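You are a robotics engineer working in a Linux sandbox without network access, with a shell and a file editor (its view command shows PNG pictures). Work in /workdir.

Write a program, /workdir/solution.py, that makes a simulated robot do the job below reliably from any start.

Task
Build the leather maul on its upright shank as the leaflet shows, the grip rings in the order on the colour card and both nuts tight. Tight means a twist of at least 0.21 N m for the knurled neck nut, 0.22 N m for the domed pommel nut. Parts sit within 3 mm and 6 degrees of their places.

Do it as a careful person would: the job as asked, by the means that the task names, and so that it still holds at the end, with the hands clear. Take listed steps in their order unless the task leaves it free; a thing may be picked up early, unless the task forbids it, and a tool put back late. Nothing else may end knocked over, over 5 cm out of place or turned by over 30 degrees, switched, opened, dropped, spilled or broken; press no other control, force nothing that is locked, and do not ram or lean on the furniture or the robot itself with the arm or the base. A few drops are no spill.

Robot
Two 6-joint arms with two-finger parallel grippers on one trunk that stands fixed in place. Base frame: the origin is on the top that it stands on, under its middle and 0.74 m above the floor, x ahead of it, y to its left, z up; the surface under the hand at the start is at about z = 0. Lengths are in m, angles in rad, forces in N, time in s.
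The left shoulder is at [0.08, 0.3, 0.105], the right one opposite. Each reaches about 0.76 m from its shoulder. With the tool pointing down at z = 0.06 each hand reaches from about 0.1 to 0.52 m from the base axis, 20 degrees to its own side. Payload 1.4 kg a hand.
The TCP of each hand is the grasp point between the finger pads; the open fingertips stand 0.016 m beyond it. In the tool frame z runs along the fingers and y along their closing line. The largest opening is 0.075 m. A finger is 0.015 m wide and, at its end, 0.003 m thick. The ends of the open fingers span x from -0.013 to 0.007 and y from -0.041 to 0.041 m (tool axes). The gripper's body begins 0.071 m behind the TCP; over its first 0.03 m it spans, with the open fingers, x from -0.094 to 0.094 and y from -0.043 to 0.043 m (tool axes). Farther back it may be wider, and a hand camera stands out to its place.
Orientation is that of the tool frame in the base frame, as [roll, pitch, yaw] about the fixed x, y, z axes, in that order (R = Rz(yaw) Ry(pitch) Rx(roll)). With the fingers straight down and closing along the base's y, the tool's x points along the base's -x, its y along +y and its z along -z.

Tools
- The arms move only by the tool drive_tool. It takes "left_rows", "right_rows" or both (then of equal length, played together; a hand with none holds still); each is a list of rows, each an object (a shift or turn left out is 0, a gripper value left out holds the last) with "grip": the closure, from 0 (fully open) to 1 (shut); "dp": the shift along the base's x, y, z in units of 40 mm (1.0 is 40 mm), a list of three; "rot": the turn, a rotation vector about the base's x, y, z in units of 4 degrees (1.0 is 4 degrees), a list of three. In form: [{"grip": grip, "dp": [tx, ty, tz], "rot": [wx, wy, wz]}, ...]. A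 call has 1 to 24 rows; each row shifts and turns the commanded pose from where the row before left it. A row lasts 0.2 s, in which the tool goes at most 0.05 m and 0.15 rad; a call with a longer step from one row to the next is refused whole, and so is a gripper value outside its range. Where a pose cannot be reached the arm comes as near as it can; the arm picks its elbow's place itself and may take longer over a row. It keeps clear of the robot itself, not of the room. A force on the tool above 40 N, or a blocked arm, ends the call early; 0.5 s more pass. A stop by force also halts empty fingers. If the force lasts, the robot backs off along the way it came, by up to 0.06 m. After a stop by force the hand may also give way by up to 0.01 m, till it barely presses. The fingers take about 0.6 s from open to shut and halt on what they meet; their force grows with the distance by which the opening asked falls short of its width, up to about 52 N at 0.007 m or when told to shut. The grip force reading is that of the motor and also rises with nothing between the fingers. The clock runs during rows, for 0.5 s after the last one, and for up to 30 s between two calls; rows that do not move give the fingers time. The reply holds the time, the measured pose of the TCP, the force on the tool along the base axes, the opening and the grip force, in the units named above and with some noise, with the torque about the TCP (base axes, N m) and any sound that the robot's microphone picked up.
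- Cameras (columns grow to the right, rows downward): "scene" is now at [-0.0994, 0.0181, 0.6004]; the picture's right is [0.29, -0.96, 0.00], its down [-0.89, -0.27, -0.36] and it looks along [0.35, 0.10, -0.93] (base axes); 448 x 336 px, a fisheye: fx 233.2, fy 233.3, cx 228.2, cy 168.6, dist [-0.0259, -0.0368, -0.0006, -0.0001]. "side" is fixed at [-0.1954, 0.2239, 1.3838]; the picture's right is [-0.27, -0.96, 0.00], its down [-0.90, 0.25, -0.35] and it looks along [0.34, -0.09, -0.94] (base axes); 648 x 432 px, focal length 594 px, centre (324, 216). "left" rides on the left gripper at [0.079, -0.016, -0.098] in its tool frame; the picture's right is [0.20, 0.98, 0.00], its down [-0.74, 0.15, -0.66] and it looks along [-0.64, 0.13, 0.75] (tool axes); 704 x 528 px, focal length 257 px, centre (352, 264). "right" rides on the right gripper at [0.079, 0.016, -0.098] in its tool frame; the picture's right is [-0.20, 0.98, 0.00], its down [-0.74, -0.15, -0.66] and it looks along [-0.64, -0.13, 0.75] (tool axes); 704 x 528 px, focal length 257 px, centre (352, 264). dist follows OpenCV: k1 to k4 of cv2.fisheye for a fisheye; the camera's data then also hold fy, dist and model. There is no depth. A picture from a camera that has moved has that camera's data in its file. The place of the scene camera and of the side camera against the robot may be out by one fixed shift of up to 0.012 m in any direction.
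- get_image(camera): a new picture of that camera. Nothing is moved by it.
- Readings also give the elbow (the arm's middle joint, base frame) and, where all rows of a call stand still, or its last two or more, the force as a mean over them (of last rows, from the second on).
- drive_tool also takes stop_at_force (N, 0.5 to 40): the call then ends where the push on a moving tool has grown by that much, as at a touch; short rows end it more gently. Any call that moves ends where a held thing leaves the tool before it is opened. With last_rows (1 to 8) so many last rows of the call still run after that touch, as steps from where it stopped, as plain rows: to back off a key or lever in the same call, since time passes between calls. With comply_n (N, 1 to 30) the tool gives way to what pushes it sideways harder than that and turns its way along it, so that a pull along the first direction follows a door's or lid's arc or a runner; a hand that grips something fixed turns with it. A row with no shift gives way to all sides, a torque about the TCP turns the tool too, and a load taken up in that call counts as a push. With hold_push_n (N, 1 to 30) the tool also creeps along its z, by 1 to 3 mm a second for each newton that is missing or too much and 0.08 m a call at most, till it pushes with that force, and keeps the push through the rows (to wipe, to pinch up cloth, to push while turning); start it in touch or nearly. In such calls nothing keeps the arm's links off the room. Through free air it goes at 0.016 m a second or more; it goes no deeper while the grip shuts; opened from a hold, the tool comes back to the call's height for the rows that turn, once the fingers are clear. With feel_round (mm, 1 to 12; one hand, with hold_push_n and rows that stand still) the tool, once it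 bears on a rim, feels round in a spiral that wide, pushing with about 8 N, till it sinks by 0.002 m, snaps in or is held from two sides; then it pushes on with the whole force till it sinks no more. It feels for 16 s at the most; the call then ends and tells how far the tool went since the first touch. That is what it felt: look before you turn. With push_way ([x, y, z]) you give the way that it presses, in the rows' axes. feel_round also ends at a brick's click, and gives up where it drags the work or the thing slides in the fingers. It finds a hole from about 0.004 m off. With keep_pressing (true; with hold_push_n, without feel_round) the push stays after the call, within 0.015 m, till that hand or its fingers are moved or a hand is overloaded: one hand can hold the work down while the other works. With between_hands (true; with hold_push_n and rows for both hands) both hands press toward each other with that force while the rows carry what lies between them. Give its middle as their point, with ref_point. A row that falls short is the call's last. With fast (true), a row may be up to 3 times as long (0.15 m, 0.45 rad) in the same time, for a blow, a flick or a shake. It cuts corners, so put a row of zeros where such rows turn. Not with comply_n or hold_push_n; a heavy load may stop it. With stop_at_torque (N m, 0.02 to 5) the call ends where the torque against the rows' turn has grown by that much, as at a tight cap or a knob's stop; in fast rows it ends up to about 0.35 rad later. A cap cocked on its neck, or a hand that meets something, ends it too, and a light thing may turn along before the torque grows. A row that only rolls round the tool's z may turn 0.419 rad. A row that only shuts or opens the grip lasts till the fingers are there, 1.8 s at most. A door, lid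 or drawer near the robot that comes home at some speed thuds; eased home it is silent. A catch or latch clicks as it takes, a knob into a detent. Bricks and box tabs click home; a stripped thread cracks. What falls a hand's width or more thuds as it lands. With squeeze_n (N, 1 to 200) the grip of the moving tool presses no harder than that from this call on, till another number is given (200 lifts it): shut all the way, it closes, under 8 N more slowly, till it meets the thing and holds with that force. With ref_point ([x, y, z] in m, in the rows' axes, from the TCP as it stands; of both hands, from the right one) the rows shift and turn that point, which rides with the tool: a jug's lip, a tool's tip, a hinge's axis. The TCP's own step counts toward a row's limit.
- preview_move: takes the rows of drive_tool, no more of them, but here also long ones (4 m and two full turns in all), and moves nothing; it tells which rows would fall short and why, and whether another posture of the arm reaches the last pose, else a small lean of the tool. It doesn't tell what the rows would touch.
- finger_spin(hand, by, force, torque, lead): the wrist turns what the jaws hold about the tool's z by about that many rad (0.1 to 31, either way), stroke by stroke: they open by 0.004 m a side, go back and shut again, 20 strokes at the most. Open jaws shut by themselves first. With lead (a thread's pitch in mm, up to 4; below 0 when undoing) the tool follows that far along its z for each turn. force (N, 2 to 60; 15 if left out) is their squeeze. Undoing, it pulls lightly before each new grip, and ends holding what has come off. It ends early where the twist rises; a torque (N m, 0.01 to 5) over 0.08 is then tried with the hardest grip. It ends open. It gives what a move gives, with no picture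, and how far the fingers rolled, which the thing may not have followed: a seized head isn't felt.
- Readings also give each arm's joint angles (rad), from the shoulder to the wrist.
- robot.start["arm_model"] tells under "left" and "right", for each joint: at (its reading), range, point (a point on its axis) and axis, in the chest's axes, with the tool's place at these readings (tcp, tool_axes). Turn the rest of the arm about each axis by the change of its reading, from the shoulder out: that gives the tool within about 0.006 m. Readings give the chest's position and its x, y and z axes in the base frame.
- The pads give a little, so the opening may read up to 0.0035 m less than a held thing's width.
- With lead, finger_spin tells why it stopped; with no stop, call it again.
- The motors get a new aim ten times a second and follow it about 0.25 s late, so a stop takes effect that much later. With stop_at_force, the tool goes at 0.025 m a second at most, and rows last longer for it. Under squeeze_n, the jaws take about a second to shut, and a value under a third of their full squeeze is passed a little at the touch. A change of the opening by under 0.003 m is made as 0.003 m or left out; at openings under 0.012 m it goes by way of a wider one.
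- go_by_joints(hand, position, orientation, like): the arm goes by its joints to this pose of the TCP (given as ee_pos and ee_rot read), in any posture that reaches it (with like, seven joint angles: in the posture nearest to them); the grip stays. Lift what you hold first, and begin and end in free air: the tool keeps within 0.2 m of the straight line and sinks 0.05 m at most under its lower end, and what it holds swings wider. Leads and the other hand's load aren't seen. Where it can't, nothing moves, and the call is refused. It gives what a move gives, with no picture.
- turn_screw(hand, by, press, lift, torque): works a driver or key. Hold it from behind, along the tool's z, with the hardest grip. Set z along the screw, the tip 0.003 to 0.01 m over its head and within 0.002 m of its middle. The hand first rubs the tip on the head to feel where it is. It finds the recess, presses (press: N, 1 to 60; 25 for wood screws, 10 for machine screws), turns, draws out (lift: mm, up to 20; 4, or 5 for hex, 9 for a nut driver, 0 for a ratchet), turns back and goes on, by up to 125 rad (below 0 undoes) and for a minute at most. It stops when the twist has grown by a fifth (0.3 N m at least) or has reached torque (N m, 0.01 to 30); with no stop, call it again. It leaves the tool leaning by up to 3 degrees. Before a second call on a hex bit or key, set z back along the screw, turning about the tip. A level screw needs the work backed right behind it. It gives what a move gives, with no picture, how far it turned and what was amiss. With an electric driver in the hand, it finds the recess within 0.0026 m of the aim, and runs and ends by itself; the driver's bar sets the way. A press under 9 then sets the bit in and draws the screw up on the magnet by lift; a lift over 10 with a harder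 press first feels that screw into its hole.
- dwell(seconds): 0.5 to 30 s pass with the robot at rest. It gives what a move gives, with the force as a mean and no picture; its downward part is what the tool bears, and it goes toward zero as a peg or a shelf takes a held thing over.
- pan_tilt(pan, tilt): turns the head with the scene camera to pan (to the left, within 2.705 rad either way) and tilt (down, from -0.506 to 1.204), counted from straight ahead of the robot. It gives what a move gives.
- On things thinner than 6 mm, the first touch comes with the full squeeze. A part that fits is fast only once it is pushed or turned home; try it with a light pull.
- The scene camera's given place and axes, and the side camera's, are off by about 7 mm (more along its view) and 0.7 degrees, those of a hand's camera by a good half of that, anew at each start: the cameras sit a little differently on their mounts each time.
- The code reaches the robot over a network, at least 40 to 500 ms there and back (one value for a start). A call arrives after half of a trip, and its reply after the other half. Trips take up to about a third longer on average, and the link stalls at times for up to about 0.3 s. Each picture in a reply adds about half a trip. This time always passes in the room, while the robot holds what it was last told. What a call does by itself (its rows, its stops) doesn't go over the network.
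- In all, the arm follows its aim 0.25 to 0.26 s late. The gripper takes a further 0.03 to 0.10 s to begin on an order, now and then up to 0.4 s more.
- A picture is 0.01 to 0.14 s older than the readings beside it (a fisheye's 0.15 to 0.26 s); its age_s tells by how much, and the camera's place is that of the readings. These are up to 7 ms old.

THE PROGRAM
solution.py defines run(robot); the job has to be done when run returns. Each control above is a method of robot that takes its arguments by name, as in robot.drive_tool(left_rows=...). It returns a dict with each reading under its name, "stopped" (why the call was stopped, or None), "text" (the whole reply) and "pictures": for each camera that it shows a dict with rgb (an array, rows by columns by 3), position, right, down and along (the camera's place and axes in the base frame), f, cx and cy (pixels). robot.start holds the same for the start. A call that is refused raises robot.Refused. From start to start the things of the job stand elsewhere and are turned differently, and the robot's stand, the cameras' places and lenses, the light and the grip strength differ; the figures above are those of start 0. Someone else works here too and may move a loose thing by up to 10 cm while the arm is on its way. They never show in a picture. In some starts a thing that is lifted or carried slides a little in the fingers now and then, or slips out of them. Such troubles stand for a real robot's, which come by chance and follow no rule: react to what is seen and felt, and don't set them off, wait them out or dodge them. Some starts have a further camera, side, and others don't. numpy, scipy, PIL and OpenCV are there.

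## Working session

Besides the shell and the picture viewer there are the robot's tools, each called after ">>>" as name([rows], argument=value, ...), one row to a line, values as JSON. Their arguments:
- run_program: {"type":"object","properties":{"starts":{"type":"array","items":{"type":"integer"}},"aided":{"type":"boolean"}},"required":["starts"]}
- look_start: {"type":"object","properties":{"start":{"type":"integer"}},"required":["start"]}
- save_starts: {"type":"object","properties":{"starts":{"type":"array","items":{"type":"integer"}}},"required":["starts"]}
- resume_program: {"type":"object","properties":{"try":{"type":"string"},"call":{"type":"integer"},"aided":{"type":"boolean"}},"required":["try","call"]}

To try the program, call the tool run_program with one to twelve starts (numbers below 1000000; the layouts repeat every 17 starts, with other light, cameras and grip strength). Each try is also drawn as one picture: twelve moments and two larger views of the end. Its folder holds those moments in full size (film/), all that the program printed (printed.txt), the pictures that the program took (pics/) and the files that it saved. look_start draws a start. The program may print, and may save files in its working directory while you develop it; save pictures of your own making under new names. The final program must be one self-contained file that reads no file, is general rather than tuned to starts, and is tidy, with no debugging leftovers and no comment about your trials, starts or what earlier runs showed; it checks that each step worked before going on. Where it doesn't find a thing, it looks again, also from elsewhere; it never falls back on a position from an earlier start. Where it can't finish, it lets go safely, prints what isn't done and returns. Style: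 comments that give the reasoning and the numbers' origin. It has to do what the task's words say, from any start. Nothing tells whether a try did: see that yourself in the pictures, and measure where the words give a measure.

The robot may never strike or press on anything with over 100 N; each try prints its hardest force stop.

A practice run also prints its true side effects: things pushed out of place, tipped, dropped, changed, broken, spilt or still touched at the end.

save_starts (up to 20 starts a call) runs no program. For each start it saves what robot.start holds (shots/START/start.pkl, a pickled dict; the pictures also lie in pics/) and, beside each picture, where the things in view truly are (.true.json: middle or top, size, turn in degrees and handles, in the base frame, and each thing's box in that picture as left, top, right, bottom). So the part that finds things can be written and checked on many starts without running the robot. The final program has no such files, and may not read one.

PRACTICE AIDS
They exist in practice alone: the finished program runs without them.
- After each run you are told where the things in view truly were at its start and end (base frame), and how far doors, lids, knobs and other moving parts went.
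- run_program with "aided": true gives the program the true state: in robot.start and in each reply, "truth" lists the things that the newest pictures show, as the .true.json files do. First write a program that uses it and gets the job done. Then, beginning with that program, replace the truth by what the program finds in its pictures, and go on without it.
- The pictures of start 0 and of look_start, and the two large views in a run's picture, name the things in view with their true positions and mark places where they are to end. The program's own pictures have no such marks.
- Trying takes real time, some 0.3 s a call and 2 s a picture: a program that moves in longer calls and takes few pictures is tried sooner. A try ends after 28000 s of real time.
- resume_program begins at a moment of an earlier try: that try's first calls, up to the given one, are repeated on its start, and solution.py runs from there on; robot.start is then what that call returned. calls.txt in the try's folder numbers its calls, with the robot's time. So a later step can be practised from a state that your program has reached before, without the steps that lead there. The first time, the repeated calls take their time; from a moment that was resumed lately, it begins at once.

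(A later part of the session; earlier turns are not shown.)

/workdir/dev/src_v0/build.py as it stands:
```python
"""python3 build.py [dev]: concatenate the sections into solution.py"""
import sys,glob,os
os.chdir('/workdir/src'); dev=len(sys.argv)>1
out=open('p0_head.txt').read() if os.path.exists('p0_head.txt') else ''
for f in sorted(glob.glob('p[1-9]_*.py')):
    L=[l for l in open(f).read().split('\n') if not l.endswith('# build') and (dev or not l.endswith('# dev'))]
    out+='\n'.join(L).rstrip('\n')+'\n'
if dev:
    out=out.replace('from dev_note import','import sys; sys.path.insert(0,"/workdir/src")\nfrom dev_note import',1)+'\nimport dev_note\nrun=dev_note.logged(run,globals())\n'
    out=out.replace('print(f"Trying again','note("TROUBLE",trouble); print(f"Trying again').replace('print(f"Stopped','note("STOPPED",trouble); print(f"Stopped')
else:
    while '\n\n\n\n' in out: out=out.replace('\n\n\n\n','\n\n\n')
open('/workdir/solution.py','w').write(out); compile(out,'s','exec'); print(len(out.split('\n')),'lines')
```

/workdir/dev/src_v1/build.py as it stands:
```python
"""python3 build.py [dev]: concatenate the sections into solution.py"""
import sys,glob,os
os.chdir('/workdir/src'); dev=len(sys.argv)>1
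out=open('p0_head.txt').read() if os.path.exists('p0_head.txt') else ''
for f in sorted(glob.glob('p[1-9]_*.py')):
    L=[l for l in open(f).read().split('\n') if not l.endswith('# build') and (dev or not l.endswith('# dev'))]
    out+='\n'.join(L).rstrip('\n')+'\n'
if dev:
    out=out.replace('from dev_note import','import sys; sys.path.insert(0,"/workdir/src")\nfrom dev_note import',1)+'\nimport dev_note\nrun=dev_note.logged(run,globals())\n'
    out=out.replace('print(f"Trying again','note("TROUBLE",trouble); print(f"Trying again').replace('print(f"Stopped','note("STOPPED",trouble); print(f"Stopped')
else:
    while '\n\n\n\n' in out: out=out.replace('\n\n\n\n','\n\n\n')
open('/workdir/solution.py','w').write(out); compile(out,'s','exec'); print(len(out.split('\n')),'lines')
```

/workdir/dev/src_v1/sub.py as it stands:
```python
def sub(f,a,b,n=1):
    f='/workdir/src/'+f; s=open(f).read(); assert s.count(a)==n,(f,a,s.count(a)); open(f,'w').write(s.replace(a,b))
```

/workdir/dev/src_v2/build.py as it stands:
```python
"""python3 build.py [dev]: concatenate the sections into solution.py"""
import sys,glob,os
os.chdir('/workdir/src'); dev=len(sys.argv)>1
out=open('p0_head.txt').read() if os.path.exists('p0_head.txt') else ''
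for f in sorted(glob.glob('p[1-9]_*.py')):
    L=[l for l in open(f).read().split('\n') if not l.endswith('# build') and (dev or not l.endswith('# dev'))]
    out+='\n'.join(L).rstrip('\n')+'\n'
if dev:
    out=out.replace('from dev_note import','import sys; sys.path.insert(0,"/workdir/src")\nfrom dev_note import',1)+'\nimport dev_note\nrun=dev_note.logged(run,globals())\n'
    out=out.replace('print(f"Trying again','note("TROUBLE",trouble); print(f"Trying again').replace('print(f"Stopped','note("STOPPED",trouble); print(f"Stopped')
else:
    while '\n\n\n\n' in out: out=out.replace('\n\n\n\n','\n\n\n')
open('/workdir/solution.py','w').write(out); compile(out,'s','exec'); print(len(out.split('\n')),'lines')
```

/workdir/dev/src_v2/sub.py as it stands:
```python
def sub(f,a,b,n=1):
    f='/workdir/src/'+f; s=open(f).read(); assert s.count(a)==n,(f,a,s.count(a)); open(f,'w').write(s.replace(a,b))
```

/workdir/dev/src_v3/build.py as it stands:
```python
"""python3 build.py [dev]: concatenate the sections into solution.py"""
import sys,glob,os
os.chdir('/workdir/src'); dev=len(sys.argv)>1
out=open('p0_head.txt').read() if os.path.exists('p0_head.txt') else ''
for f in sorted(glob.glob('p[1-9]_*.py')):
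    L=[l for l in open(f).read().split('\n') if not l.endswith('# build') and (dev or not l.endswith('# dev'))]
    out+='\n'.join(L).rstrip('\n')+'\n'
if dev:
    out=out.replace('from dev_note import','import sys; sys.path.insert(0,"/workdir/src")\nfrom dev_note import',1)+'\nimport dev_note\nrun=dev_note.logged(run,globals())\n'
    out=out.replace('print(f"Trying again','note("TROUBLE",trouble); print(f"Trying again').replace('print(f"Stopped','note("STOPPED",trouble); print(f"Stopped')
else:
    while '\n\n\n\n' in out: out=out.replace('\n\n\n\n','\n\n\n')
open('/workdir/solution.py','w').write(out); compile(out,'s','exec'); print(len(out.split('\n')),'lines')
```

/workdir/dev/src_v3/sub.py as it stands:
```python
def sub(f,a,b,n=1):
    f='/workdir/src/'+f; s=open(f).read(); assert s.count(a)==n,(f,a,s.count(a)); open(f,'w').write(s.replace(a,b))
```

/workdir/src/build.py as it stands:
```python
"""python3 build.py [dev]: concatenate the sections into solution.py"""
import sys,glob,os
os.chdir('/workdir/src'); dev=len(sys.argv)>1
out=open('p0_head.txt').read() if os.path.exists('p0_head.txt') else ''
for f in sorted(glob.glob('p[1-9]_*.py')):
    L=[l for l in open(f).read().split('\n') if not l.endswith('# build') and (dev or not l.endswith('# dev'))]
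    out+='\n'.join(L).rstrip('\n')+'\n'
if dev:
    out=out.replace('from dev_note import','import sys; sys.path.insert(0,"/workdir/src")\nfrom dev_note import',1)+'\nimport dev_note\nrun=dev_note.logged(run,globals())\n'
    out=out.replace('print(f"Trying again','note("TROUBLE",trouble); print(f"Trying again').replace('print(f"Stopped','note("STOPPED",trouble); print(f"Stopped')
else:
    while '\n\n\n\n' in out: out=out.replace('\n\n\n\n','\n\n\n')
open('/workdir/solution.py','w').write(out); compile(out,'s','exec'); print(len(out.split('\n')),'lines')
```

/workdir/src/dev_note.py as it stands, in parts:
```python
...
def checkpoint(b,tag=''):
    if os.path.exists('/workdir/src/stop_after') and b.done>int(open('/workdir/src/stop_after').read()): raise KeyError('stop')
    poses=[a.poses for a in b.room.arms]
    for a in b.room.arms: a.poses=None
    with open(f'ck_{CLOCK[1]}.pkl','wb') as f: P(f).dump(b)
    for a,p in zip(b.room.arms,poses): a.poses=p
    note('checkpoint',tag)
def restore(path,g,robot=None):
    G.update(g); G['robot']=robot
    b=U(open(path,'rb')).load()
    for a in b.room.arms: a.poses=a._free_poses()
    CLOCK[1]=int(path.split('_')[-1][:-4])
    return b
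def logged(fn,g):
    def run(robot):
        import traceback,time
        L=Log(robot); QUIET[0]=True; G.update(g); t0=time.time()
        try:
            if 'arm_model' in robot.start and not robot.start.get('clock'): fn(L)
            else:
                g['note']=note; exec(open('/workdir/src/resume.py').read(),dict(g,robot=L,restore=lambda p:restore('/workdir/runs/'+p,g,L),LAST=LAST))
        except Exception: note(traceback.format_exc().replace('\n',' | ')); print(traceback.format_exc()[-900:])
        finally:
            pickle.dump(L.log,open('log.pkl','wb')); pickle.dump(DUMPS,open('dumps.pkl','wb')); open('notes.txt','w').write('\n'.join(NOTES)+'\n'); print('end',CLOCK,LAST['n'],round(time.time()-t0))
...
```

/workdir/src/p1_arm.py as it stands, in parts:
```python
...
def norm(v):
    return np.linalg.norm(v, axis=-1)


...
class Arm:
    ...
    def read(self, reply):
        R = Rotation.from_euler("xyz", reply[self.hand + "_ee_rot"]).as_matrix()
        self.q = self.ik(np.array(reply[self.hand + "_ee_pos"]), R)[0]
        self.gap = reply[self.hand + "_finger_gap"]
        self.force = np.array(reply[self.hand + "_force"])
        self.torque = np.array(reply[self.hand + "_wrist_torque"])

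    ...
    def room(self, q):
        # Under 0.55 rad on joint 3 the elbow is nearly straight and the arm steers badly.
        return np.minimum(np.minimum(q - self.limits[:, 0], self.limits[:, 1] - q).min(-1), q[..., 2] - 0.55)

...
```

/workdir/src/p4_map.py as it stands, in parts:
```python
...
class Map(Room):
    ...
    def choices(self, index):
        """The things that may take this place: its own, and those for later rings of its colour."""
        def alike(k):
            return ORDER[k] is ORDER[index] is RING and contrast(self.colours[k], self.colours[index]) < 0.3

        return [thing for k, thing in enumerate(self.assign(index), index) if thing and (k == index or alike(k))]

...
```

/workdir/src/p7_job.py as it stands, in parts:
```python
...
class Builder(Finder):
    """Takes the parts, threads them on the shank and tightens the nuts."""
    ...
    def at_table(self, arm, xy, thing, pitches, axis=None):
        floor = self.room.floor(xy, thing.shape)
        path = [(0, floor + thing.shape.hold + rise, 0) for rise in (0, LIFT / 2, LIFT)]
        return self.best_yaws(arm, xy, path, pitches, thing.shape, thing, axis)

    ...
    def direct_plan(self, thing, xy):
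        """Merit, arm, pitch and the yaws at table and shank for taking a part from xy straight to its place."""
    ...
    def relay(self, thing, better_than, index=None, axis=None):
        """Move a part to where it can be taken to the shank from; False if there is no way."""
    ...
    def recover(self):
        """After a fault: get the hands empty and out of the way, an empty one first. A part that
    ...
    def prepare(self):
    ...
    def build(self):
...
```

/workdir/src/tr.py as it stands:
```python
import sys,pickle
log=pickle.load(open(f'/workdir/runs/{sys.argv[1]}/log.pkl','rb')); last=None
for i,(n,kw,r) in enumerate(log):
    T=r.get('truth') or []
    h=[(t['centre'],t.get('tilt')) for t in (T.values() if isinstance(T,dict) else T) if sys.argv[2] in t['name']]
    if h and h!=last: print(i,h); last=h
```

>>> resume_program(try="034_start121", call=88, aided=true)

```text
start 121: the program ran to its end; ended at 314 s after 81 calls; force stops 0; side effects: none; picture: runs/039_start121/film.png
truly, at the start (base frame, m): maul head middle [0.239, 0.142, 0.03], turned 40.0 degrees; wide brass washer middle [0.166, 0.026, 0.004], turned -8.0 degrees; leather grip ring middle [0.232, -0.024, 0.005], turned 77.0 degrees; leather grip ring middle [0.133, 0.24, 0.005], turned 98.0 degrees; leather grip ring middle [0.191, -0.181, 0.005], turned 82.0 degrees; leather grip ring middle [0.331, 0.36, 0.005], turned 130.0 degrees; leather grip ring middle [0.249, 0.231, 0.005], turned 44.0 degrees; leather grip ring middle [0.306, -0.204, 0.005], turned -89.0 degrees; leather grip ring middle [0.34, -0.13, 0.005], turned -31.0 degrees; leather grip ring middle [0.401, -0.038, 0.005], turned 154.0 degrees; leather grip ring middle [0.472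, 0.051, 0.005], turned 124.0 degrees; small brass washer middle [0.395, -0.321, 0.004], turned 101.0 degrees; knurled neck nut middle [0.137, -0.085, 0.007], turned -55.0 degrees; domed pommel nut middle [0.417, -0.109, 0.011], turned -25.0 degrees; colour card middle [0.539, 0.269, 0.068], turned -107.0 degrees; leaflet middle [0.586, -0.221, 0.133], turned -90.0 degrees
truly, at the end (base frame, m): maul head middle [0.33, 0.01, 0.05], turned 46.0 degrees; wide brass washer middle [0.33, 0.01, 0.084], turned -55.0 degrees; leather grip ring middle [0.232, -0.024, 0.005], turned 77.0 degrees; leather grip ring middle [0.133, 0.24, 0.005], turned 98.0 degrees; leather grip ring middle [0.191, -0.181, 0.005], turned 82.0 degrees; leather grip ring middle [0.331, 0.36, 0.005], turned 130.0 degrees; leather grip ring middle [0.249, 0.231, 0.005], turned 44.0 degrees; leather grip ring middle [0.306, -0.204, 0.005], turned -89.0 degrees; leather grip ring middle [0.34, -0.13, 0.005], turned -31.0 degrees; leather grip ring middle [0.401, -0.038, 0.005], turned 154.0 degrees; leather grip ring middle [0.472, 0.051, 0.005], turned 124.0 degrees; small brass washer middle [0.395, -0.321, 0.004], turned 101.0 degrees; knurled neck nut middle [0.137, -0.085, 0.007], turned -55.0 degrees; domed pommel nut middle [0.417, -0.109, 0.011], turned -25.0 degrees; maul shank middle [0.33, 0.01, 0.11], turned -90.0 degrees; colour card middle [0.539, 0.269, 0.068], turned -107.0 degrees
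Trying again: the shank does not show upright in its place.
Traceback (most recent call last):
  File "/workdir/src/dev_note.py", line 75, in run
    g['note']=note; exec(open('/workdir/src/resume.py').read(),dict(g,robot=L,restore=lambda p:restore('/workdir/runs/'+p,g,L),LAST=LAST))
                    ~~~~^^^^^^^^^^^^^^^^^^^^^^^^^^^^^^^^^^^^^^^^^^^^^^^^^^^^^^^^^^^^^^^^^^^^^^^^^^^^^^^^^^^^^^^^^^^^^^^^^^^^^^^^^^^^^^^^^^
  File "<string>", line 5, in <module>
  File "solution.py", line 2193, in build
    checkpoint(self, self.done)  # dev
    ~~~~~~~~~~^^^^^^^^^^^^^^^^^
  File "/workdir/src/dev_note.py", line 56, in checkpoint
    if os.path.exists('/workdir/src/stop_after') and b.done>int(open('/workdir/src/stop_after').read()): raise KeyError('stop')
                                                                                                         ^^^^^^^^^^^^^^^^^^^^^^
KeyError: 'stop'

end [314.0, 169] 8 51
```

```bash
cd /workdir; cut -c1-150 runs/039_start121/notes.txt | head -60; cd src; python3 tr.py 039_start121 shank | cut -c1-100 | head
```

```text
[0s #88] checkpoint 1
[0s #88] assigned [1. 2. 2. 2. 0. 1. 1. 5. 0. 1. 3. 3. 0.]
[0s #88] plan 1 wide washer [0.16 0.03] 1.0 left
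[178s #94] take wide washer left -70 30 off [-1.23  0.51  1.66] map [-0.02 -0.06]
[181s #96] gap 44.6
[181s #96] carry [5, 8, 5] 0.041
[192s #102]       rod clarity 0.029
[192s #102]    rod left None range 0.141
[192s #102] TROUBLE the shank does not show upright in its place
[192s #102] checkpoint 1
[197s #105] carry [9, 8, 1] 0.046
[215s #114] close in left 55.0 [   7.37 -102.63]
[230s #119] straighten 7.4
[243s #125] straighten 7.7
[254s #129] straighten 7.7
[256s #131] let go 0
[258s #132] assign [25.  1.  2.  2.  0.  1.  1.  5.  0.  1.  3.  3.  0.]
[262s #134] scan left 8 of 13
[262s #134] assigned [1. 1. 2. 2. 1. 1. 2. 5. 0. 1. 3. 3. 0.]
[262s #134] plan 1 wide washer [0.16 0.04] 1.0 right
[279s #142] take wide washer right 73 30 off [-0.04 -0.06  1.25] map [0.14 0.11]
[282s #144] gap 44.6
[282s #144] carry [6, 8, 5] 0.043
[294s #152]       rod clarity 0.118
[294s #152]    rod right 0.6 range 0.141
[294s #153]       rod clarity 0.396
[294s #153]    part [3.5 0.5] 3.0 0.899
[294s #153]    rod left 2.2 range 0.263
[294s #153] align [ 0.66 -0.13  0.  ]
[299s #158] aimed [-0.86 -0.52  7.83]
[299s #159]    TRUE along,side,up [ 2.06 -0.89  8.  ] tilt 0 model up 7.85
[303s #160] sunk 12.986 [  0.72   0.54 -12.99] [ 1.2  0.4 -0.1]
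[311s #166] let down 80.665 78.829 [ 0.1  0.7 -1.2]
[312s #167] let go 0
[314s #168] checkpoint on
[314s #169]    rise 2.0 0.72 this view 2.0 0.72
[314s #169] Traceback (most recent call last): |   File "/workdir/src/dev_note.py", line 75, in run |     g['note']=note; exec(open('/workdir/src/resu
0 [([0.337, 0.017, 0.112], 6)]
31 [([0.33, 0.009, 0.11], 0)]
32 [([0.33, 0.01, 0.11], 0)]
```

```bash
cd /workdir/src; sed -n 60,125p ../runs/033_start121/calls.txt | awk '{printf "%s:%s:%s ", $1,$2,substr($4,1,1)}'; echo; cat ../runs/033_start121/printed.txt | head -5
```

```text
60:124.6:d 61:126.2:d 62:128.6:d 63:130.4:d 64:134.0:d 65:135.0:d 66:135.1:g 67:135.3:g 68:136.7:d 69:136.8:g 70:137.0:g 71:138.5:d 72:139.5:d 73:142.5:d 74:144.5:d 75:146.5:d 76:148.5:d 77:150.5:d 78:152.5:d 79:154.5:d 80:155.5:d 81:157.3:d 82:157.4:g 83:161.0:d 84:161.1:g 85:163.8:d 86:166.4:d 87:166.5:g 88:170.3:d 89:170.4:g 90:172.5:d 91:172.6:g 92:173.6:d 93:179.0:d 94:181.0:d 95:181.8:d 96:187.2:d 97:188.2:d 98:193.2:d 99:193.3:g 100:197.9:d 101:198.0:g 102:203.9:d 103:205.5:d 104:206.7:p 105:207.8:d 106:207.8:g 107:214.2:d 108:214.3:g 109:220.1:d 110:223.1:d 111:223.2:g 112:226.3:d 113:229.5:d 114:229.6:g 115:234.3:d 116:236.3:d 117:236.4:g 118:241.9:d 119:242.1:g 120:246.0:d 121:251.1:d 122:251.2:g 123:254.1:d 124:254.2:g 125:257.9:d 
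Trying again: the head is not on the shank.
Trying again: the head is nowhere to be seen.
Trying again: the head is not on the shank.
Trying again: the head is nowhere to be seen.
Trying again: the head is not on the shank.
```

```bash
cd /workdir/src; cat > resume.py <<'E'
b=restore('034_start121/ck_88.pkl')
for a in b.room.arms: a.read(robot.start)
b.jostled=False
b.build()
E
echo 0 > stop_after; python3 build.py dev
```

```text
2223 lines
```

>>> resume_program(try="033_start121", call=81, aided=true)

```text
start 121: the program ran to its end; ended at 231 s after 38 calls; force stops 0; side effects: none; picture: runs/040_start121/film.png
truly, at the start (base frame, m): maul head middle [0.239, 0.142, 0.03], turned 40.0 degrees; wide brass washer middle [0.166, 0.026, 0.004], turned -8.0 degrees; leather grip ring middle [0.232, -0.024, 0.005], turned 77.0 degrees; leather grip ring middle [0.133, 0.24, 0.005], turned 98.0 degrees; leather grip ring middle [0.191, -0.181, 0.005], turned 82.0 degrees; leather grip ring middle [0.331, 0.36, 0.005], turned 130.0 degrees; leather grip ring middle [0.249, 0.231, 0.005], turned 44.0 degrees; leather grip ring middle [0.306, -0.204, 0.005], turned -89.0 degrees; leather grip ring middle [0.34, -0.13, 0.005], turned -31.0 degrees; leather grip ring middle [0.401, -0.038, 0.005], turned 154.0 degrees; leather grip ring middle [0.472, 0.051, 0.005], turned 124.0 degrees; small brass washer middle [0.395, -0.321, 0.004], turned 101.0 degrees; knurled neck nut middle [0.137, -0.085, 0.007], turned -55.0 degrees; domed pommel nut middle [0.417, -0.109, 0.011], turned -25.0 degrees; colour card middle [0.539, 0.269, 0.068], turned -107.0 degrees; leaflet middle [0.586, -0.221, 0.133], turned -90.0 degrees
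truly, at the end (base frame, m): maul head middle [0.33, 0.01, 0.05], turned 46.0 degrees; wide brass washer middle [0.166, 0.026, 0.004], turned -8.0 degrees; leather grip ring middle [0.232, -0.024, 0.005], turned 77.0 degrees; leather grip ring middle [0.133, 0.24, 0.005], turned 98.0 degrees; leather grip ring middle [0.191, -0.181, 0.005], turned 82.0 degrees; leather grip ring middle [0.331, 0.36, 0.005], turned 130.0 degrees; leather grip ring middle [0.249, 0.231, 0.005], turned 44.0 degrees; leather grip ring middle [0.306, -0.204, 0.005], turned -89.0 degrees; leather grip ring middle [0.34, -0.13, 0.005], turned -31.0 degrees; leather grip ring middle [0.401, -0.038, 0.005], turned 154.0 degrees; leather grip ring middle [0.472, 0.051, 0.005], turned 124.0 degrees; small brass washer middle [0.395, -0.321, 0.004], turned 101.0 degrees; knurled neck nut middle [0.137, -0.085, 0.007], turned -55.0 degrees; domed pommel nut middle [0.417, -0.109, 0.011], turned -25.0 degrees; maul shank middle [0.33, 0.01, 0.11], turned -90.0 degrees; leaflet middle [0.586, -0.221, 0.133], turned -90.0 degrees
Traceback (most recent call last):
  File "/workdir/src/dev_note.py", line 75, in run
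    g['note']=note; exec(open('/workdir/src/resume.py').read(),dict(g,robot=L,restore=lambda p:restore('/workdir/runs/'+p,g,L),LAST=LAST))
                    ~~~~^^^^^^^^^^^^^^^^^^^^^^^^^^^^^^^^^^^^^^^^^^^^^^^^^^^^^^^^^^^^^^^^^^^^^^^^^^^^^^^^^^^^^^^^^^^^^^^^^^^^^^^^^^^^^^^^^^
  File "<string>", line 4, in <module>
  File "solution.py", line 2193, in build
    checkpoint(self, self.done)  # dev
    ~~~~~~~~~~^^^^^^^^^^^^^^^^^
  File "/workdir/src/dev_note.py", line 56, in checkpoint
    if os.path.exists('/workdir/src/stop_after') and b.done>int(open('/workdir/src/stop_after').read()): raise KeyError('stop')
                                                                                                         ^^^^^^^^^^^^^^^^^^^^^^
KeyError: 'stop'

end [231.0, 126] 8 22
```

```bash
cd /workdir; cut -c1-150 runs/040_start121/notes.txt | head -60; cd src; python3 tr.py 040_start121 shank | cut -c1-100 | head; python3 tr.py 040_start121 head | cut -c1-100 | head -20
```

```text
[0s #88] checkpoint 0
[0s #88] checkpoint on
[161s #90]    rise -1000.0 0.3 this view 17.0 0.3
[164s #93]    rise -1000.0 0.203 this view 26.0 0.213
[169s #96]    rise -1000.0 0.208 this view 88.0 0.264
[171s #98]    rise -1000.0 0.202 this view 27.0 0.275
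[171s #98] close in left 55.0 [   7.37 -102.63]
[190s #106] straighten 7.7
[201s #110] straighten 7.4
[212s #114] straighten 7.4
[215s #116] let go 0
[220s #120]    rise 0.0 0.334 this view 0.0 0.334
[226s #122]    rise 0.0 0.337 this view 0.0 0.339
[228s #124]    rise -1000.0 0.303 this view 46.5 0.304
[231s #126]    rise 0.0 0.335 this view 0.5 0.464
[231s #126] Traceback (most recent call last): |   File "/workdir/src/dev_note.py", line 75, in run |     g['note']=note; exec(open('/workdir/src/resu
0 [([0.338, 0.017, 0.112], 6)]
18 [([0.33, 0.01, 0.11], 0)]
26 [([0.33, 0.009, 0.11], 1)]
27 [([0.33, 0.01, 0.11], 0)]
0 [([0.341, 0.021, 0.132], 6)]
18 [([0.329, 0.01, 0.05], 0)]
22 [([0.33, 0.01, 0.05], 0)]
23 [([0.329, 0.01, 0.05], 0)]
26 [([0.329, 0.01, 0.05], 1)]
27 [([0.33, 0.01, 0.05], 0)]
```

```bash
cd /workdir/src; rm -f stop_after; sed -n 40,100p p1_arm.py; sed -n 150,241p p1_arm.py; cat ../runs/033_start131/printed.txt | uniq -c | head -20
```

```text
    R[..., i, i] = R[..., j, j] = np.cos(angle)
    R[..., j, i] = np.sin(angle)
    R[..., i, j] = -R[..., j, i]
    return R


def aim(yaw, pitch):
    """Tool axes with the closing line level and the fingers `pitch` up from straight down,
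    leaning toward the compass direction `yaw`."""
    return turn(2, yaw) @ turn(1, np.pi - pitch)


def at_height(xy, z):
    xy = np.asarray(xy)[..., :2]
    return np.concatenate([xy, np.zeros(xy.shape[:-1] + (1,)) + np.asarray(z)[..., None]], -1)


def grid(*axes):
    return np.stack(np.meshgrid(*axes, indexing="ij"), -1).reshape(-1, len(axes))


def picture_pose(picture):
    axes = np.array([picture["right"], picture["down"], picture["along"]]).T
    return np.array(picture["position"], float), Rotation.from_matrix(axes).as_matrix()


# ---------------------------------------------------------------------------- one arm

# Balls that cover the gripper, as x, y, z, radius in tool axes: the data sheet's spans, and
# the fingers' taper as the hand's own camera shows it. A finger's y counts from its pad.
FINGER_BALLS = np.array([[-0.003, 0.002, 0.010, 0.009], [-0.005, 0.004, -0.006, 0.012],
                         [-0.012, 0.008, -0.028, 0.017], [-0.008, 0.013, -0.058, 0.019],
                         [-0.045, 0.013, -0.058, 0.024]])
BODY_BALLS = np.array([[-0.019, 0.022, -0.092, 0.028], [-0.019, -0.022, -0.092, 0.028],
                       [-0.069, 0.022, -0.092, 0.028], [-0.069, -0.022, -0.092, 0.028],
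                       [-0.078, 0.0, -0.084, 0.020], [-0.044, 0.0, -0.125, 0.036],
                       [-0.044, 0.0, -0.170, 0.055]])
FULL_GAP = 0.075
# Corners of the last 36 mm of a finger, from its outline in the hand's own pictures.
FINGER_END = np.array([[5.2, 0.5, 16], [5.2, 3.5, 16], [-7.4, 0.5, 16], [-7.4, 3.5, 16],
                       [-8.2, 0.5, -20], [6.1, 0.5, -20], [6.1, 8.6, -20]]) / 1000


class Arm:
    """Kinematics of one arm, as read and as it truly stands.

    Joint angles q always mean readings. The true pose differs from the read one by degrees
    and centimetres; `errors` describes that and is estimated from the arm's own pictures:
    6 joint offsets, sag per N m of joints 2 to 4, shift (3) and tilt (2) of the foot, and
    shift (3) and turn (3) of the camera on its mount. USUAL and SPREAD are the mean and the
    scatter that such fits give for this make of arm; its foot leans back by a degree.
    """

    USUAL = np.r_[np.zeros(6), 0.06 * DEG, np.zeros(6), -1 * DEG, np.zeros(6)]
    SPREAD = np.r_[np.array([0.7, 1.2, 1.2, 3, 1.5, 3, 0.05, 0.15, 0.35]) * DEG, 0.015, 0.008, 0.006,
                   [0.45 * DEG] * 2, [0.004] * 3, [0.35 * DEG] * 3]
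    AXES = (2, 1, 1, 1, 0, 2)

    def __init__(self, start, hand):
        self.hand = hand
        self.errors = self.USUAL
        return np.stack(points, -2), R

    def fk(self, q):
        points, R = self._chain(q)
        return points[..., -1, :], R

    def ik(self, p, R):
        """Elbow-up joint angles, and the room (rad) left to the nearest limit."""
        wrist = p - R @ self.links[5] - self.foot
        q1 = np.arctan2(wrist[..., 1], wrist[..., 0])
        M = turn(2, -q1) @ R
        lean = np.arctan2(M[..., 0, 2], M[..., 2, 2]) % (2 * np.pi)
        q5 = -np.arcsin(np.clip(M[..., 1, 2], -1, 1))
        q6 = np.arctan2(M[..., 1, 0], M[..., 1, 1])
        x = norm(wrist[..., :2]) - self.links[0, 0] - self.links[3, 2] * np.sin(lean)
        z = wrist[..., 2] - self.links[0, 2] - self.links[3, 2] * np.cos(lean)
        a, b = norm(self.links[1:3])
        bend = np.arccos(np.clip((x * x + z * z - a * a - b * b) / (2 * a * b), -1, 1))
        q2 = np.arctan2(x, z) - np.arctan2(b * np.sin(bend), a + b * np.cos(bend))
        q3 = bend - np.arctan2(self.links[2, 0], self.links[2, 2])
        q = np.stack([q1, q2, q3, lean - q2 - q3, q5, q6], -1)
        return q, self.room(q)

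    def room(self, q):
        # Under 0.55 rad on joint 3 the elbow is nearly straight and the arm steers badly.
        return np.minimum(np.minimum(q - self.limits[:, 0], self.limits[:, 1] - q).min(-1), q[..., 2] - 0.55)

    def _bend(self, q, errors):
        """True joint angles less read ones. Weights (N m at full lever) are rough guesses for an
        arm of this size; the estimated sag makes up for them."""
        hand = 1.3 * np.sin(q[..., 1:4].sum(-1))
        forearm = 4.8 * np.sin(q[..., 1:3].sum(-1) + np.arctan2(self.links[2, 0], self.links[2, 2]))
        upper_arm = 8.0 * np.sin(q[..., 1])
        bend = np.zeros(q.shape) + errors[:6]
        bend[..., 1:4] += errors[6:9] * np.stack([hand + forearm + upper_arm, hand + forearm, hand], -1)
        return bend

    def true_foot(self):
        return self.foot + self.errors[9:12]

    def skeleton(self, q, errors=None):
        errors = self.errors if errors is None else errors
        points, R = self._chain(q + self._bend(q, errors))
        tilt = rot([*errors[12:14], 0])
        return self.foot + errors[9:12] + (points - self.foot) @ tilt.T, tilt @ R

    def tool(self, q=None, errors=None):
        """Where the TCP truly is, and the tool's true axes."""
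        points, R = self.skeleton(self.q if q is None else q, errors)
        return points[..., -1, :], R

    def camera(self, q=None, errors=None):
        errors = self.errors if errors is None else errors
        p, R = self.tool(q, errors)
        return p + R @ (self.eye + errors[14:17]), R @ rot(errors[17:20]) @ self.eye_axes

    def solve(self, p, R):
        """Readings at which the tool truly stands at p, R, and their room."""
        tilt = rot([*self.errors[12:14], 0])
        true, room = self.ik(self.foot + (p - self.foot - self.errors[9:12]) @ tilt, tilt.T @ R)
        q = true - self._bend(true - self._bend(true, self.errors), self.errors)
        return q, np.minimum(room + 0.1, self.room(q))

    def frames(self, q, points):
        """Whether the camera at each posture has each point in the part of its picture that the
        fingers leave free, and the lines from the camera to the points."""
        eye, axes = self.camera(q)
        rays = points - eye[..., None, :]
        local = rays @ axes
        across, down = np.moveaxis(local[..., :2] / np.maximum(local[..., 2:], 1e-3), -1, 0)
        return (abs(across) < 1.2) & (down > -0.88) & (down < np.where(abs(across) > 0.7, 0, -0.3)), rays

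    def finger(self, side):
        """Corners of a finger's end (side 1 or -1) in tool axes."""
        return (FINGER_END + [0, self.gap / 2, 0]) * [1, side, 1]

    def hand_balls(self, gap):
        """Fingers first, then body, camera and what is carried."""
        finger = FINGER_BALLS + [0, gap / 2, 0, 0]
        balls = [finger, finger * [1, -1, 1, 1], BODY_BALLS, [[*self.eye, 0.024]]]
        if self.load:
            balls.append([[*self.load.centre, self.load.shape.bulk]])
        return np.concatenate(balls)

    def balls(self, q=None, gap=None, errors=None):
        """Centres and radii of balls that cover the hand and then, five each, forearm and upper arm."""
        points, R = self.skeleton(self.q if q is None else q, errors)
        hand = self.hand_balls(self.gap if gap is None else gap)
        along = np.linspace(1, 0.2, 5)[:, None]
        centres = [points[..., 6:, :] + hand[:, :3] @ np.swapaxes(R, -1, -2)]
        centres += [points[..., [i], :] * (1 - along) + points[..., [i + 1], :] * along for i in (2, 1)]
        return np.concatenate(centres, -2), np.r_[hand[:, 3], [0.045] * 10]
      1 Trying again: the left arm was stopped (stopped in row 4 (left hand): the held thing left the tool; the commanded pose is now the measured one).
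      1 Trying again: the left arm was stopped (stopped in row 9 (left hand): the held thing left the tool; the commanded pose is now the measured one).
      1 Trying again: the left arm was stopped (stopped in row 4 (left hand): the held thing left the tool; the commanded pose is now the measured one).
      2 Trying again: the fingers do not get down beside the ring.
      1 Trying again: the right arm was stopped (right hand out of reach, approached as far as the arm can: row 2 (row 2: the arm would meet the robot's body; short by 0.005 m and 0.0 rad)).
      1 Trying again: the right arm was stopped (right hand out of reach, approached as far as the arm can: row 1 (row 1: the arm would meet the robot's body; short by 0.014 m and 0.0 rad)).
      1 Trying again: the right arm was stopped (right hand out of reach, approached as far as the arm can: row 1 (row 1: the arm would meet the robot's body; short by 0.013 m and 0.0 rad)).
      1 Trying again: the right arm was stopped (right hand out of reach, approached as far as the arm can: row 1 (row 1: the arm would meet the robot's body; short by 0.014 m and 0.0 rad)).
      1 Trying again: the right arm was stopped (right hand out of reach, approached as far as the arm can: row 1 (row 1: the arm would meet the robot's body; short by 0.011 m and 0.0 rad)).
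      3 Trying again: the right arm was stopped (right hand out of reach, approached as far as the arm can: row 1 (row 1: the arm would meet the robot's body; short by 0.013 m and 0.0 rad)).
      1 Trying again: the right arm was stopped (right hand out of reach, approached as far as the arm can: row 1 (row 1: the arm would meet the robot's body; short by 0.014 m and 0.0 rad)).
      2 Trying again: the right arm was stopped (right hand out of reach, approached as far as the arm can: row 1 (row 1: the arm would meet the robot's body; short by 0.013 m and 0.0 rad)).
      1 Trying again: the right arm was stopped (right hand out of reach, approached as far as the arm can: row 1 (row 1: the arm would meet the robot's body; short by 0.014 m and 0.0 rad)).
      1 Trying again: the right arm was stopped (right hand out of reach, approached as far as the arm can: row 1 (row 1: the arm would meet the robot's body; short by 0.013 m and 0.0 rad)).
      1 Stopped: the ring could not be put on. Not done: ring, ring, ring, ring, small washer, pommel nut.
      1 While clearing the hands: the right arm was stopped (right hand out of reach, approached as far as the arm can: row 1 (row 1: the arm would meet the robot's body; short by 0.013 m and 0.0 rad)).
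      1 While clearing the hands: the right arm was stopped (right hand out of reach, approached as far as the arm can: row 1 (row 1: the arm would meet the robot's body; short by 0.014 m and 0.0 rad)).
      1 While clearing the hands: the right arm was stopped (right hand out of reach, approached as far as the arm can: row 1 (row 1: the arm would meet the robot's body; short by 0.013 m and 0.0 rad)).
      1 While clearing the hands: the right arm was stopped (right hand out of reach, approached as far as the arm can: row 1 (row 1: the arm would meet the robot's body; short by 0.014 m and 0.0 rad)).
      1 While clearing the hands: the right arm was stopped (right hand out of reach, approached as far as the arm can: row 1 (row 1: the arm would meet the robot's body; short by 0.013 m and 0.0 rad)).
```

```bash
cd /workdir/src; python3 - <<'E'
from sub import sub
sub('dev_note.py',"if 'arm_model' in robot.start and not robot.start.get('clock'): fn(L)","if 'arm_model' in robot.start and not robot.start.get('clock') and not os.path.exists('/workdir/src/force_resume'): fn(L)")
E
cat t31.py; cat t27.py | head -40
```

```text
import sys,glob,pickle,json,time
from p7_job import *
np.set_printoptions(precision=1,suppress=True,linewidth=200)
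SH={'maul head':HEAD,'wide brass washer':WIDE_WASHER,'leather grip ring':RING,'small brass washer':SMALL_WASHER,'knurled neck nut':NECK_NUT,'domed pommel nut':POMMEL}
sys.path.insert(0,'/workdir/dev'); import stats
class Rb: pass
def load(n):
    r=Rb(); r.start=pickle.load(open(f'/workdir/shots/{n}/start.pkl','rb')); b=Builder(r); room=b.room; room.doubt=0; T=stats.truth(n); T=list(T.values()) if isinstance(T,dict) else T
    for t in T:
        xy=np.array(t['centre'][:2])
        if t['name'] in SH: room.add(Thing(xy,SH[t['name']],.001))
        elif 'shank' in t['name']: room.plate=Box(xy,0,PLATE)
        elif 'card' in t['name']: room.card=Sign(xy,(t['yaw']+90)*DEG,CARD_SIZE)
        elif 'leaflet' in t['name']: room.leaflet=Sign(xy,(t['yaw']+90)*DEG,LEAFLET_SIZE)
    if not room.plate:
        v=View(r.start['pictures']['scene']); p,s=best_pose([v],plate_template(PLATE,.008),grid(np.arange(.2,.45,.008),np.arange(-.3,.31,.008),np.arange(-90,90,15)*DEG)); room.plate=Box(p[:2],p[2],PLATE)
    return b
if __name__=='__main__':
  P=np.arange(50,-61,-10)*DEG; print(P/DEG)
  for n in (0,2,5,9,11,12,16):
    b=load(n); room=b.room; room.built=.14
    for t in list(room.things):
        if t.shape is HEAD: continue
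        keep=room.things; room.things=[x for x in keep if x.shape is not HEAD]
        if b.direct_plan(t.xy,t.shape,t)[0]<.15:
            for arm in room.arms:
                yaws=np.arctan2(*(t.xy-arm.foot[:2])[::-1])+np.arange(-180,180,6)*DEG
                m=b.rate(arm,t.xy,[(0,.003+r,0) for r in (0,.03,.06)],*grid(yaws,P).T,t.shape,t).reshape(len(yaws),-1)
                m2=b.rate(arm,t.xy,[(0,.003+r,0) for r in (0,.03)],*grid(yaws,P).T,t.shape,t).reshape(len(yaws),-1)
                if m2.max()>-.5: print(n,t.shape.name[:4],'%.2f %.2f'%tuple(t.xy),arm.hand[0],m.max(0),(np.arange(-180,180,6))[m.argmax(0)],'low',m2.max(0))
        room.things=keep
# offline planner test on all layouts, from the truth
import sys,glob,pickle,json,time
from p7_job import *
import dev_note; dev_note.QUIET[0]=True
SH={'maul head':HEAD,'wide brass washer':WIDE_WASHER,'leather grip ring':RING,'small brass washer':SMALL_WASHER,'knurled neck nut':NECK_NUT,'domed pommel nut':POMMEL}
sys.path.insert(0,'/workdir/dev'); import stats
class Rb: pass
for n in (map(int,sys.argv[1:]) if len(sys.argv)>1 else range(17)):
    r=Rb(); r.start=pickle.load(open(f'/workdir/shots/{n}/start.pkl','rb')); b=Builder(r); room=b.room; room.doubt=0; T=stats.truth(n); T=list(T.values()) if isinstance(T,dict) else T
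    for t in T:
        xy=np.array(t['centre'][:2])
        if t['name'] in SH: room.add(Thing(xy,SH[t['name']],.001))
        elif 'shank' in t['name']: room.plate=Box(xy,0,PLATE)
        elif 'card' in t['name']: room.card=Sign(xy,(t['yaw']+90)*DEG,CARD_SIZE)
        elif 'leaflet' in t['name']: room.leaflet=Sign(xy,(t['yaw']+90)*DEG,LEAFLET_SIZE)
    if not room.plate:
        v=View(r.start['pictures']['scene']); p,s=best_pose([v],plate_template(PLATE,.008),grid(np.arange(.2,.45,.008),np.arange(-.3,.31,.008),np.arange(-90,90,15)*DEG)); room.plate=Box(p[:2],p[2],PLATE)
    out=[]; t0=time.time()
    for t in sorted(room.things,key=lambda t:ORDER.index(t.shape)):
        room.built=SEATS[ORDER.index(t.shape)]
        m,arm,pitch,a,c=b.direct_plan(t,t.xy); s=f'{t.shape.name[0]}{arm.hand[0].upper()}{m:.1f}'
        if m<.15:
            rp=b.relay_plan(t,max(2*m,.1)); s+=('>'+rp[0].hand[0].upper()+f'{b.at_table(rp[0],t.xy,t,[rp[2]])[1][0]:.1f}') if rp else f'>NONE{t.xy}'
        if m<.15 and rp:
            arm,a,pitch,(xy,c)=rp; sh=t.shape; R=aim(a,pitch); p=at_height(t.xy,sh.hold)-R@FINGERTIPS; arm.load=Load(sh,(at_height(t.xy,sh.middle)-p)@R,R.T,None); arm.gap=2*sh.radius; arm.q=arm.solve(p+.032*UP,R)[0]
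            keep=room.things; room.things=[x for x in keep if x is not t]; goal=at_height(xy,LIFT+sh.middle)-aim(c,pitch)@arm.load.centre
            legs=b.low_way(arm,goal,c,pitch); s+=f'[p{pitch/DEG:.0f} {xy.round(2)} y{a/DEG:.0f}>{c/DEG:.0f} m{b.direct_plan(t,xy)[0]:.1f} {legs and [len(l) for l in legs]}]'; room.things=keep; arm.load=None
        elif m>=.15:
            sh=t.shape; R=aim(a,pitch); p=at_height(t.xy,sh.hold)-R@FINGERTIPS; arm.load=Load(sh,(at_height(t.xy,sh.middle)-p)@R,R.T,None); arm.gap=2*sh.radius; arm.q=arm.solve(p+.032*UP,R)[0]
            keep=room.things; room.things=[x for x in keep if x is not t]; c+=FIRST_TURN/2*(sh is POMMEL); goal=at_height(room.plate.xy,TIP+HOVER+sh.middle)-aim(c,pitch)@arm.load.centre
            t1=time.time(); legs=b.low_way(arm,goal,c,pitch); s+=('/%d'%(100*norm(arm.tool(legs[1][-1])[0][:2]-goal[:2])) if legs else '/NO')+('!' if time.time()-t1>.5 else ''); room.things=keep; arm.load=None
        room.things=[x for x in room.things if x is not t]
        out.append(s) if m<.6 or 'NO' in s else 0
    room.things=[]
    for i in(2,13):
        room.built=SEATS[i+1]; arm,p,y=b.swing_plan(ORDER[i],SEATS[i]+ORDER[i].middle+NUTS[ORDER[i]][2]); out.append(f'|{arm.hand[0]}{p/DEG:.0f}/{(y[0]-y[1])/DEG:.0f}')
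    print(n,room.plate.xy,len(out)-2,' '.join(out),f'{time.time()-t0:.0f}s',flush=True)
```

```bash
cd /workdir/src; export OMP_NUM_THREADS=1; python3 - <<'E'
from sub import sub
sub('t27.py',"b.at_table(rp[0],t.xy,t,[rp[2]])[1][0]","b.at_table(rp[0],t.xy,t,[rp[1][1]])[1][0]")
sub('t27.py',"arm,a,pitch,(xy,c)=rp;","arm,(a,pitch),(xy,c,_)=rp; s+=str(t.xy.round(3));")
E
timeout 560 python3 t27.py 2>&1 | cut -c1-330
```

```text
0 [0.28 0.07] 2 rL0.3/8 sL-0.9>R0.6[ 0.14 -0.28][p-35 [ 0.22 -0.28] y-19>-70 m0.8 [10, 1, 1]] |l55/110 |l55/110 1s
1 [0.28 0.03] 0 |l55/110 |l55/110 1s
2 [0.34 0.  ] 2 rR-0.7>L0.7[0.13 0.24][p-28 [0.16 0.2 ] y10>18 m0.8 [3, 1, 1]] rR-0.4>L0.2[ 0.4  -0.04][p10 [ 0.28 -0.12] y-3>-62 m0.9 [12, 1, 1]] |l55/110 |l55/110 1s
3 [0.35 0.01] 0 |l55/110 |l55/110 1s
4 [0.33 0.21] 1 pL0.5/8 |l55/110 |l55/100 1s
5 [0.34 0.01] 1 nL0.1>R0.8[ 0.41 -0.05][p10 [ 0.42 -0.08] y15>31 m0.9 [4, 1, 1]] |l55/110 |l55/110 1s
6 [0.33 0.  ] 0 |l55/110 |l55/110 1s
7 [0.34 0.01] 0 |l55/110 |l55/110 1s
8 [ 0.33 -0.19] 1 pR0.5/9 |r55/110 |r55/105 1s
9 [0.34 0.02] 2 rL0.5/NO rR-0.2>L0.3[0.41 0.02][p10 [0.42 0.12] y24>-48 m0.8 [4, 13, 3]] |l55/110 |l55/110 1s
10 [0.3  0.06] 1 rR0.4/10 |l55/110 |l55/110 1s
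11 [0.34 0.01] 2 nL-0.4>R0.9[ 0.16 -0.26][p-20 [ 0.18 -0.24] y-20>13 m0.6 [6, 1, 1]] pL0.0>L0.4[0.42 0.04][p0 [0.42 0.14] y41>-66 m0.7 None] |l55/110 |l55/110 1s
12 [0.34 0.01] 3 rL-1.4>R0.5[ 0.14 -0.32][p-35 [ 0.22 -0.34] y-52>-91 m0.8 [8, 1, 1]] rR0.6/8 rL0.5/11 |l55/110 |l55/110 1s
13 [ 0.33 -0.19] 3 rR0.5/8 rR0.5/10 pR0.5/10 |r55/110 |r55/105 1s
14 [0.33 0.21] 1 pL0.5/12 |l55/110 |l55/100 1s
15 [0.32 0.  ] 0 |l55/110 |l55/110 1s
16 [ 0.28 -0.14] 3 rR-0.5>R0.9[ 0.15 -0.37][p-20 [ 0.22 -0.34] y-72>-49 m0.7 [5, 1, 1]] sL0.3/10 pR0.4/10 |r55/110 |r55/100 1s
```

```bash
cd /workdir/src; touch force_resume; cat > resume.py <<'E'
b=Builder(robot); b.prepare(); checkpoint(b,'prepared')
room=b.room
for index in range(1,14):
  for thing in room.choices(index):
    if min(norm(thing.xy-a.foot[:2]) for a in room.arms)<0.125 and b.direct_plan(thing,thing.xy)[0]<.15:
        try:
            print('relay',thing.xy,b.relay(thing,.1,index))
        except Trouble as t:
            print('T',t); checkpoint(b,'trouble')
            try: b.recover()
            except Trouble as t: print('T2',t); checkpoint(b,'trouble2')
E
python3 build.py dev
```

```text
2223 lines
```

>>> run_program(starts=[131,148], aided=true)

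```text
start 131: the program ran to its end; ended at 138 s after 62 calls; force stops 0; side effects: none; picture: runs/041_start131/film.png
truly, at the start (base frame, m): maul head middle [0.377, 0.168, 0.03], turned 76.0 degrees; wide brass washer middle [0.263, 0.327, 0.004], turned -28.0 degrees; leather grip ring middle [0.138, -0.323, 0.005], turned 166.0 degrees; leather grip ring middle [0.258, 0.092, 0.005], turned -47.0 degrees; leather grip ring middle [0.15, -0.083, 0.005], turned -26.0 degrees; leather grip ring middle [0.348, -0.114, 0.005], turned -39.0 degrees; leather grip ring middle [0.465, 0.166, 0.005], turned -109.0 degrees; leather grip ring middle [0.533, 0.093, 0.005], turned -179.0 degrees; leather grip ring middle [0.14, 0.195, 0.005], turned -62.0 degrees; leather grip ring middle [0.384, -0.206, 0.005], turned 47.0 degrees; leather grip ring middle [0.425, 0.072, 0.005], turned 155.0 degrees; small brass washer middle [0.281, -0.128, 0.004], turned 41.0 degrees; knurled neck nut middle [0.208, 0.15, 0.007], turned -16.0 degrees; domed pommel nut middle [0.181, 0.069, 0.011], turned -71.0 degrees; leaflet middle [0.578, -0.242, 0.133], turned -88.0 degrees; colour card middle [0.612, 0.227, 0.068], turned -87.0 degrees
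truly, at the end (base frame, m): maul head middle [0.377, 0.168, 0.03], turned 76.0 degrees; wide brass washer middle [0.263, 0.327, 0.004], turned -28.0 degrees; leather grip ring middle [0.138, -0.323, 0.005], turned 166.0 degrees; leather grip ring middle [0.258, 0.092, 0.005], turned -47.0 degrees; leather grip ring middle [0.15, -0.083, 0.005], turned -26.0 degrees; leather grip ring middle [0.348, -0.114, 0.005], turned -39.0 degrees; leather grip ring middle [0.465, 0.166, 0.005], turned -109.0 degrees; leather grip ring middle [0.533, 0.093, 0.005], turned -179.0 degrees; leather grip ring middle [0.14, 0.195, 0.005], turned -62.0 degrees; leather grip ring middle [0.384, -0.206, 0.005], turned 47.0 degrees; leather grip ring middle [0.425, 0.072, 0.005], turned 155.0 degrees; small brass washer middle [0.281, -0.128, 0.004], turned 41.0 degrees; knurled neck nut middle [0.208, 0.15, 0.007], turned -16.0 degrees; domed pommel nut middle [0.181, 0.069, 0.011], turned -71.0 degrees; leaflet middle [0.578, -0.242, 0.133], turned -88.0 degrees; maul shank middle [0.33, 0.01, 0.11], turned -90.0 degrees
T the fingers do not get down beside the ring
end [138.1, 62] 17 53

start 148: the program ran to its end; ended at 132 s after 58 calls; force stops 0; side effects: none; picture: runs/041_start148/film.png
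truly, at the start (base frame, m): maul head middle [0.377, 0.168, 0.03], turned 76.0 degrees; wide brass washer middle [0.263, 0.327, 0.004], turned -28.0 degrees; leather grip ring middle [0.138, -0.323, 0.005], turned 166.0 degrees; leather grip ring middle [0.258, 0.092, 0.005], turned -47.0 degrees; leather grip ring middle [0.15, -0.083, 0.005], turned -26.0 degrees; leather grip ring middle [0.348, -0.114, 0.005], turned -39.0 degrees; leather grip ring middle [0.465, 0.166, 0.005], turned -109.0 degrees; leather grip ring middle [0.533, 0.093, 0.005], turned -179.0 degrees; leather grip ring middle [0.14, 0.195, 0.005], turned -62.0 degrees; leather grip ring middle [0.384, -0.206, 0.005], turned 47.0 degrees; leather grip ring middle [0.425, 0.072, 0.005], turned 155.0 degrees; small brass washer middle [0.281, -0.128, 0.004], turned 41.0 degrees; knurled neck nut middle [0.208, 0.15, 0.007], turned -16.0 degrees; domed pommel nut middle [0.181, 0.069, 0.011], turned -71.0 degrees; leaflet middle [0.578, -0.242, 0.133], turned -88.0 degrees; colour card middle [0.612, 0.227, 0.068], turned -87.0 degrees
truly, at the end (base frame, m): maul head middle [0.377, 0.168, 0.03], turned 76.0 degrees; wide brass washer middle [0.263, 0.327, 0.004], turned -28.0 degrees; leather grip ring middle [0.173, -0.415, 0.005], turned 164.0 degrees; leather grip ring middle [0.258, 0.092, 0.005], turned -47.0 degrees; leather grip ring middle [0.15, -0.083, 0.005], turned -26.0 degrees; leather grip ring middle [0.348, -0.114, 0.005], turned -39.0 degrees; leather grip ring middle [0.465, 0.166, 0.005], turned -109.0 degrees; leather grip ring middle [0.533, 0.093, 0.005], turned -179.0 degrees; leather grip ring middle [0.14, 0.195, 0.005], turned -62.0 degrees; leather grip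 ring middle [0.384, -0.206, 0.005], turned 47.0 degrees; leather grip ring middle [0.425, 0.072, 0.005], turned 155.0 degrees; small brass washer middle [0.281, -0.128, 0.004], turned 41.0 degrees; knurled neck nut middle [0.208, 0.15, 0.007], turned -16.0 degrees; domed pommel nut middle [0.181, 0.069, 0.011], turned -71.0 degrees; maul shank middle [0.33, 0.01, 0.11], turned -90.0 degrees; leaflet middle [0.578, -0.242, 0.133], turned -88.0 degrees
T the ring is no longer where it was
end [131.9, 58] 18 53
```

```bash
cd /workdir; for r in runs/041_*; do echo $r; sed -n '/prepared/,$p' $r/notes.txt | cut -c1-200 | head -30; done
```

```text
runs/041_start131
[114s #50] checkpoint prepared
[114s #50] relay [ 0.13 -0.32] [ 0.2  -0.32] [-46.81 -35.   -85.18 -35.  ]
[126s #57] take ring right -47 -35 off [ 0.95 -0.28  4.12] map [-0.25 -0.23]
[126s #57] checkpoint trouble
runs/041_start148
[113s #49] checkpoint prepared
[113s #49] relay [ 0.14 -0.32] [ 0.2  -0.34] [-55.74 -35.   -92.93 -35.  ]
[122s #54] checkpoint trouble
```

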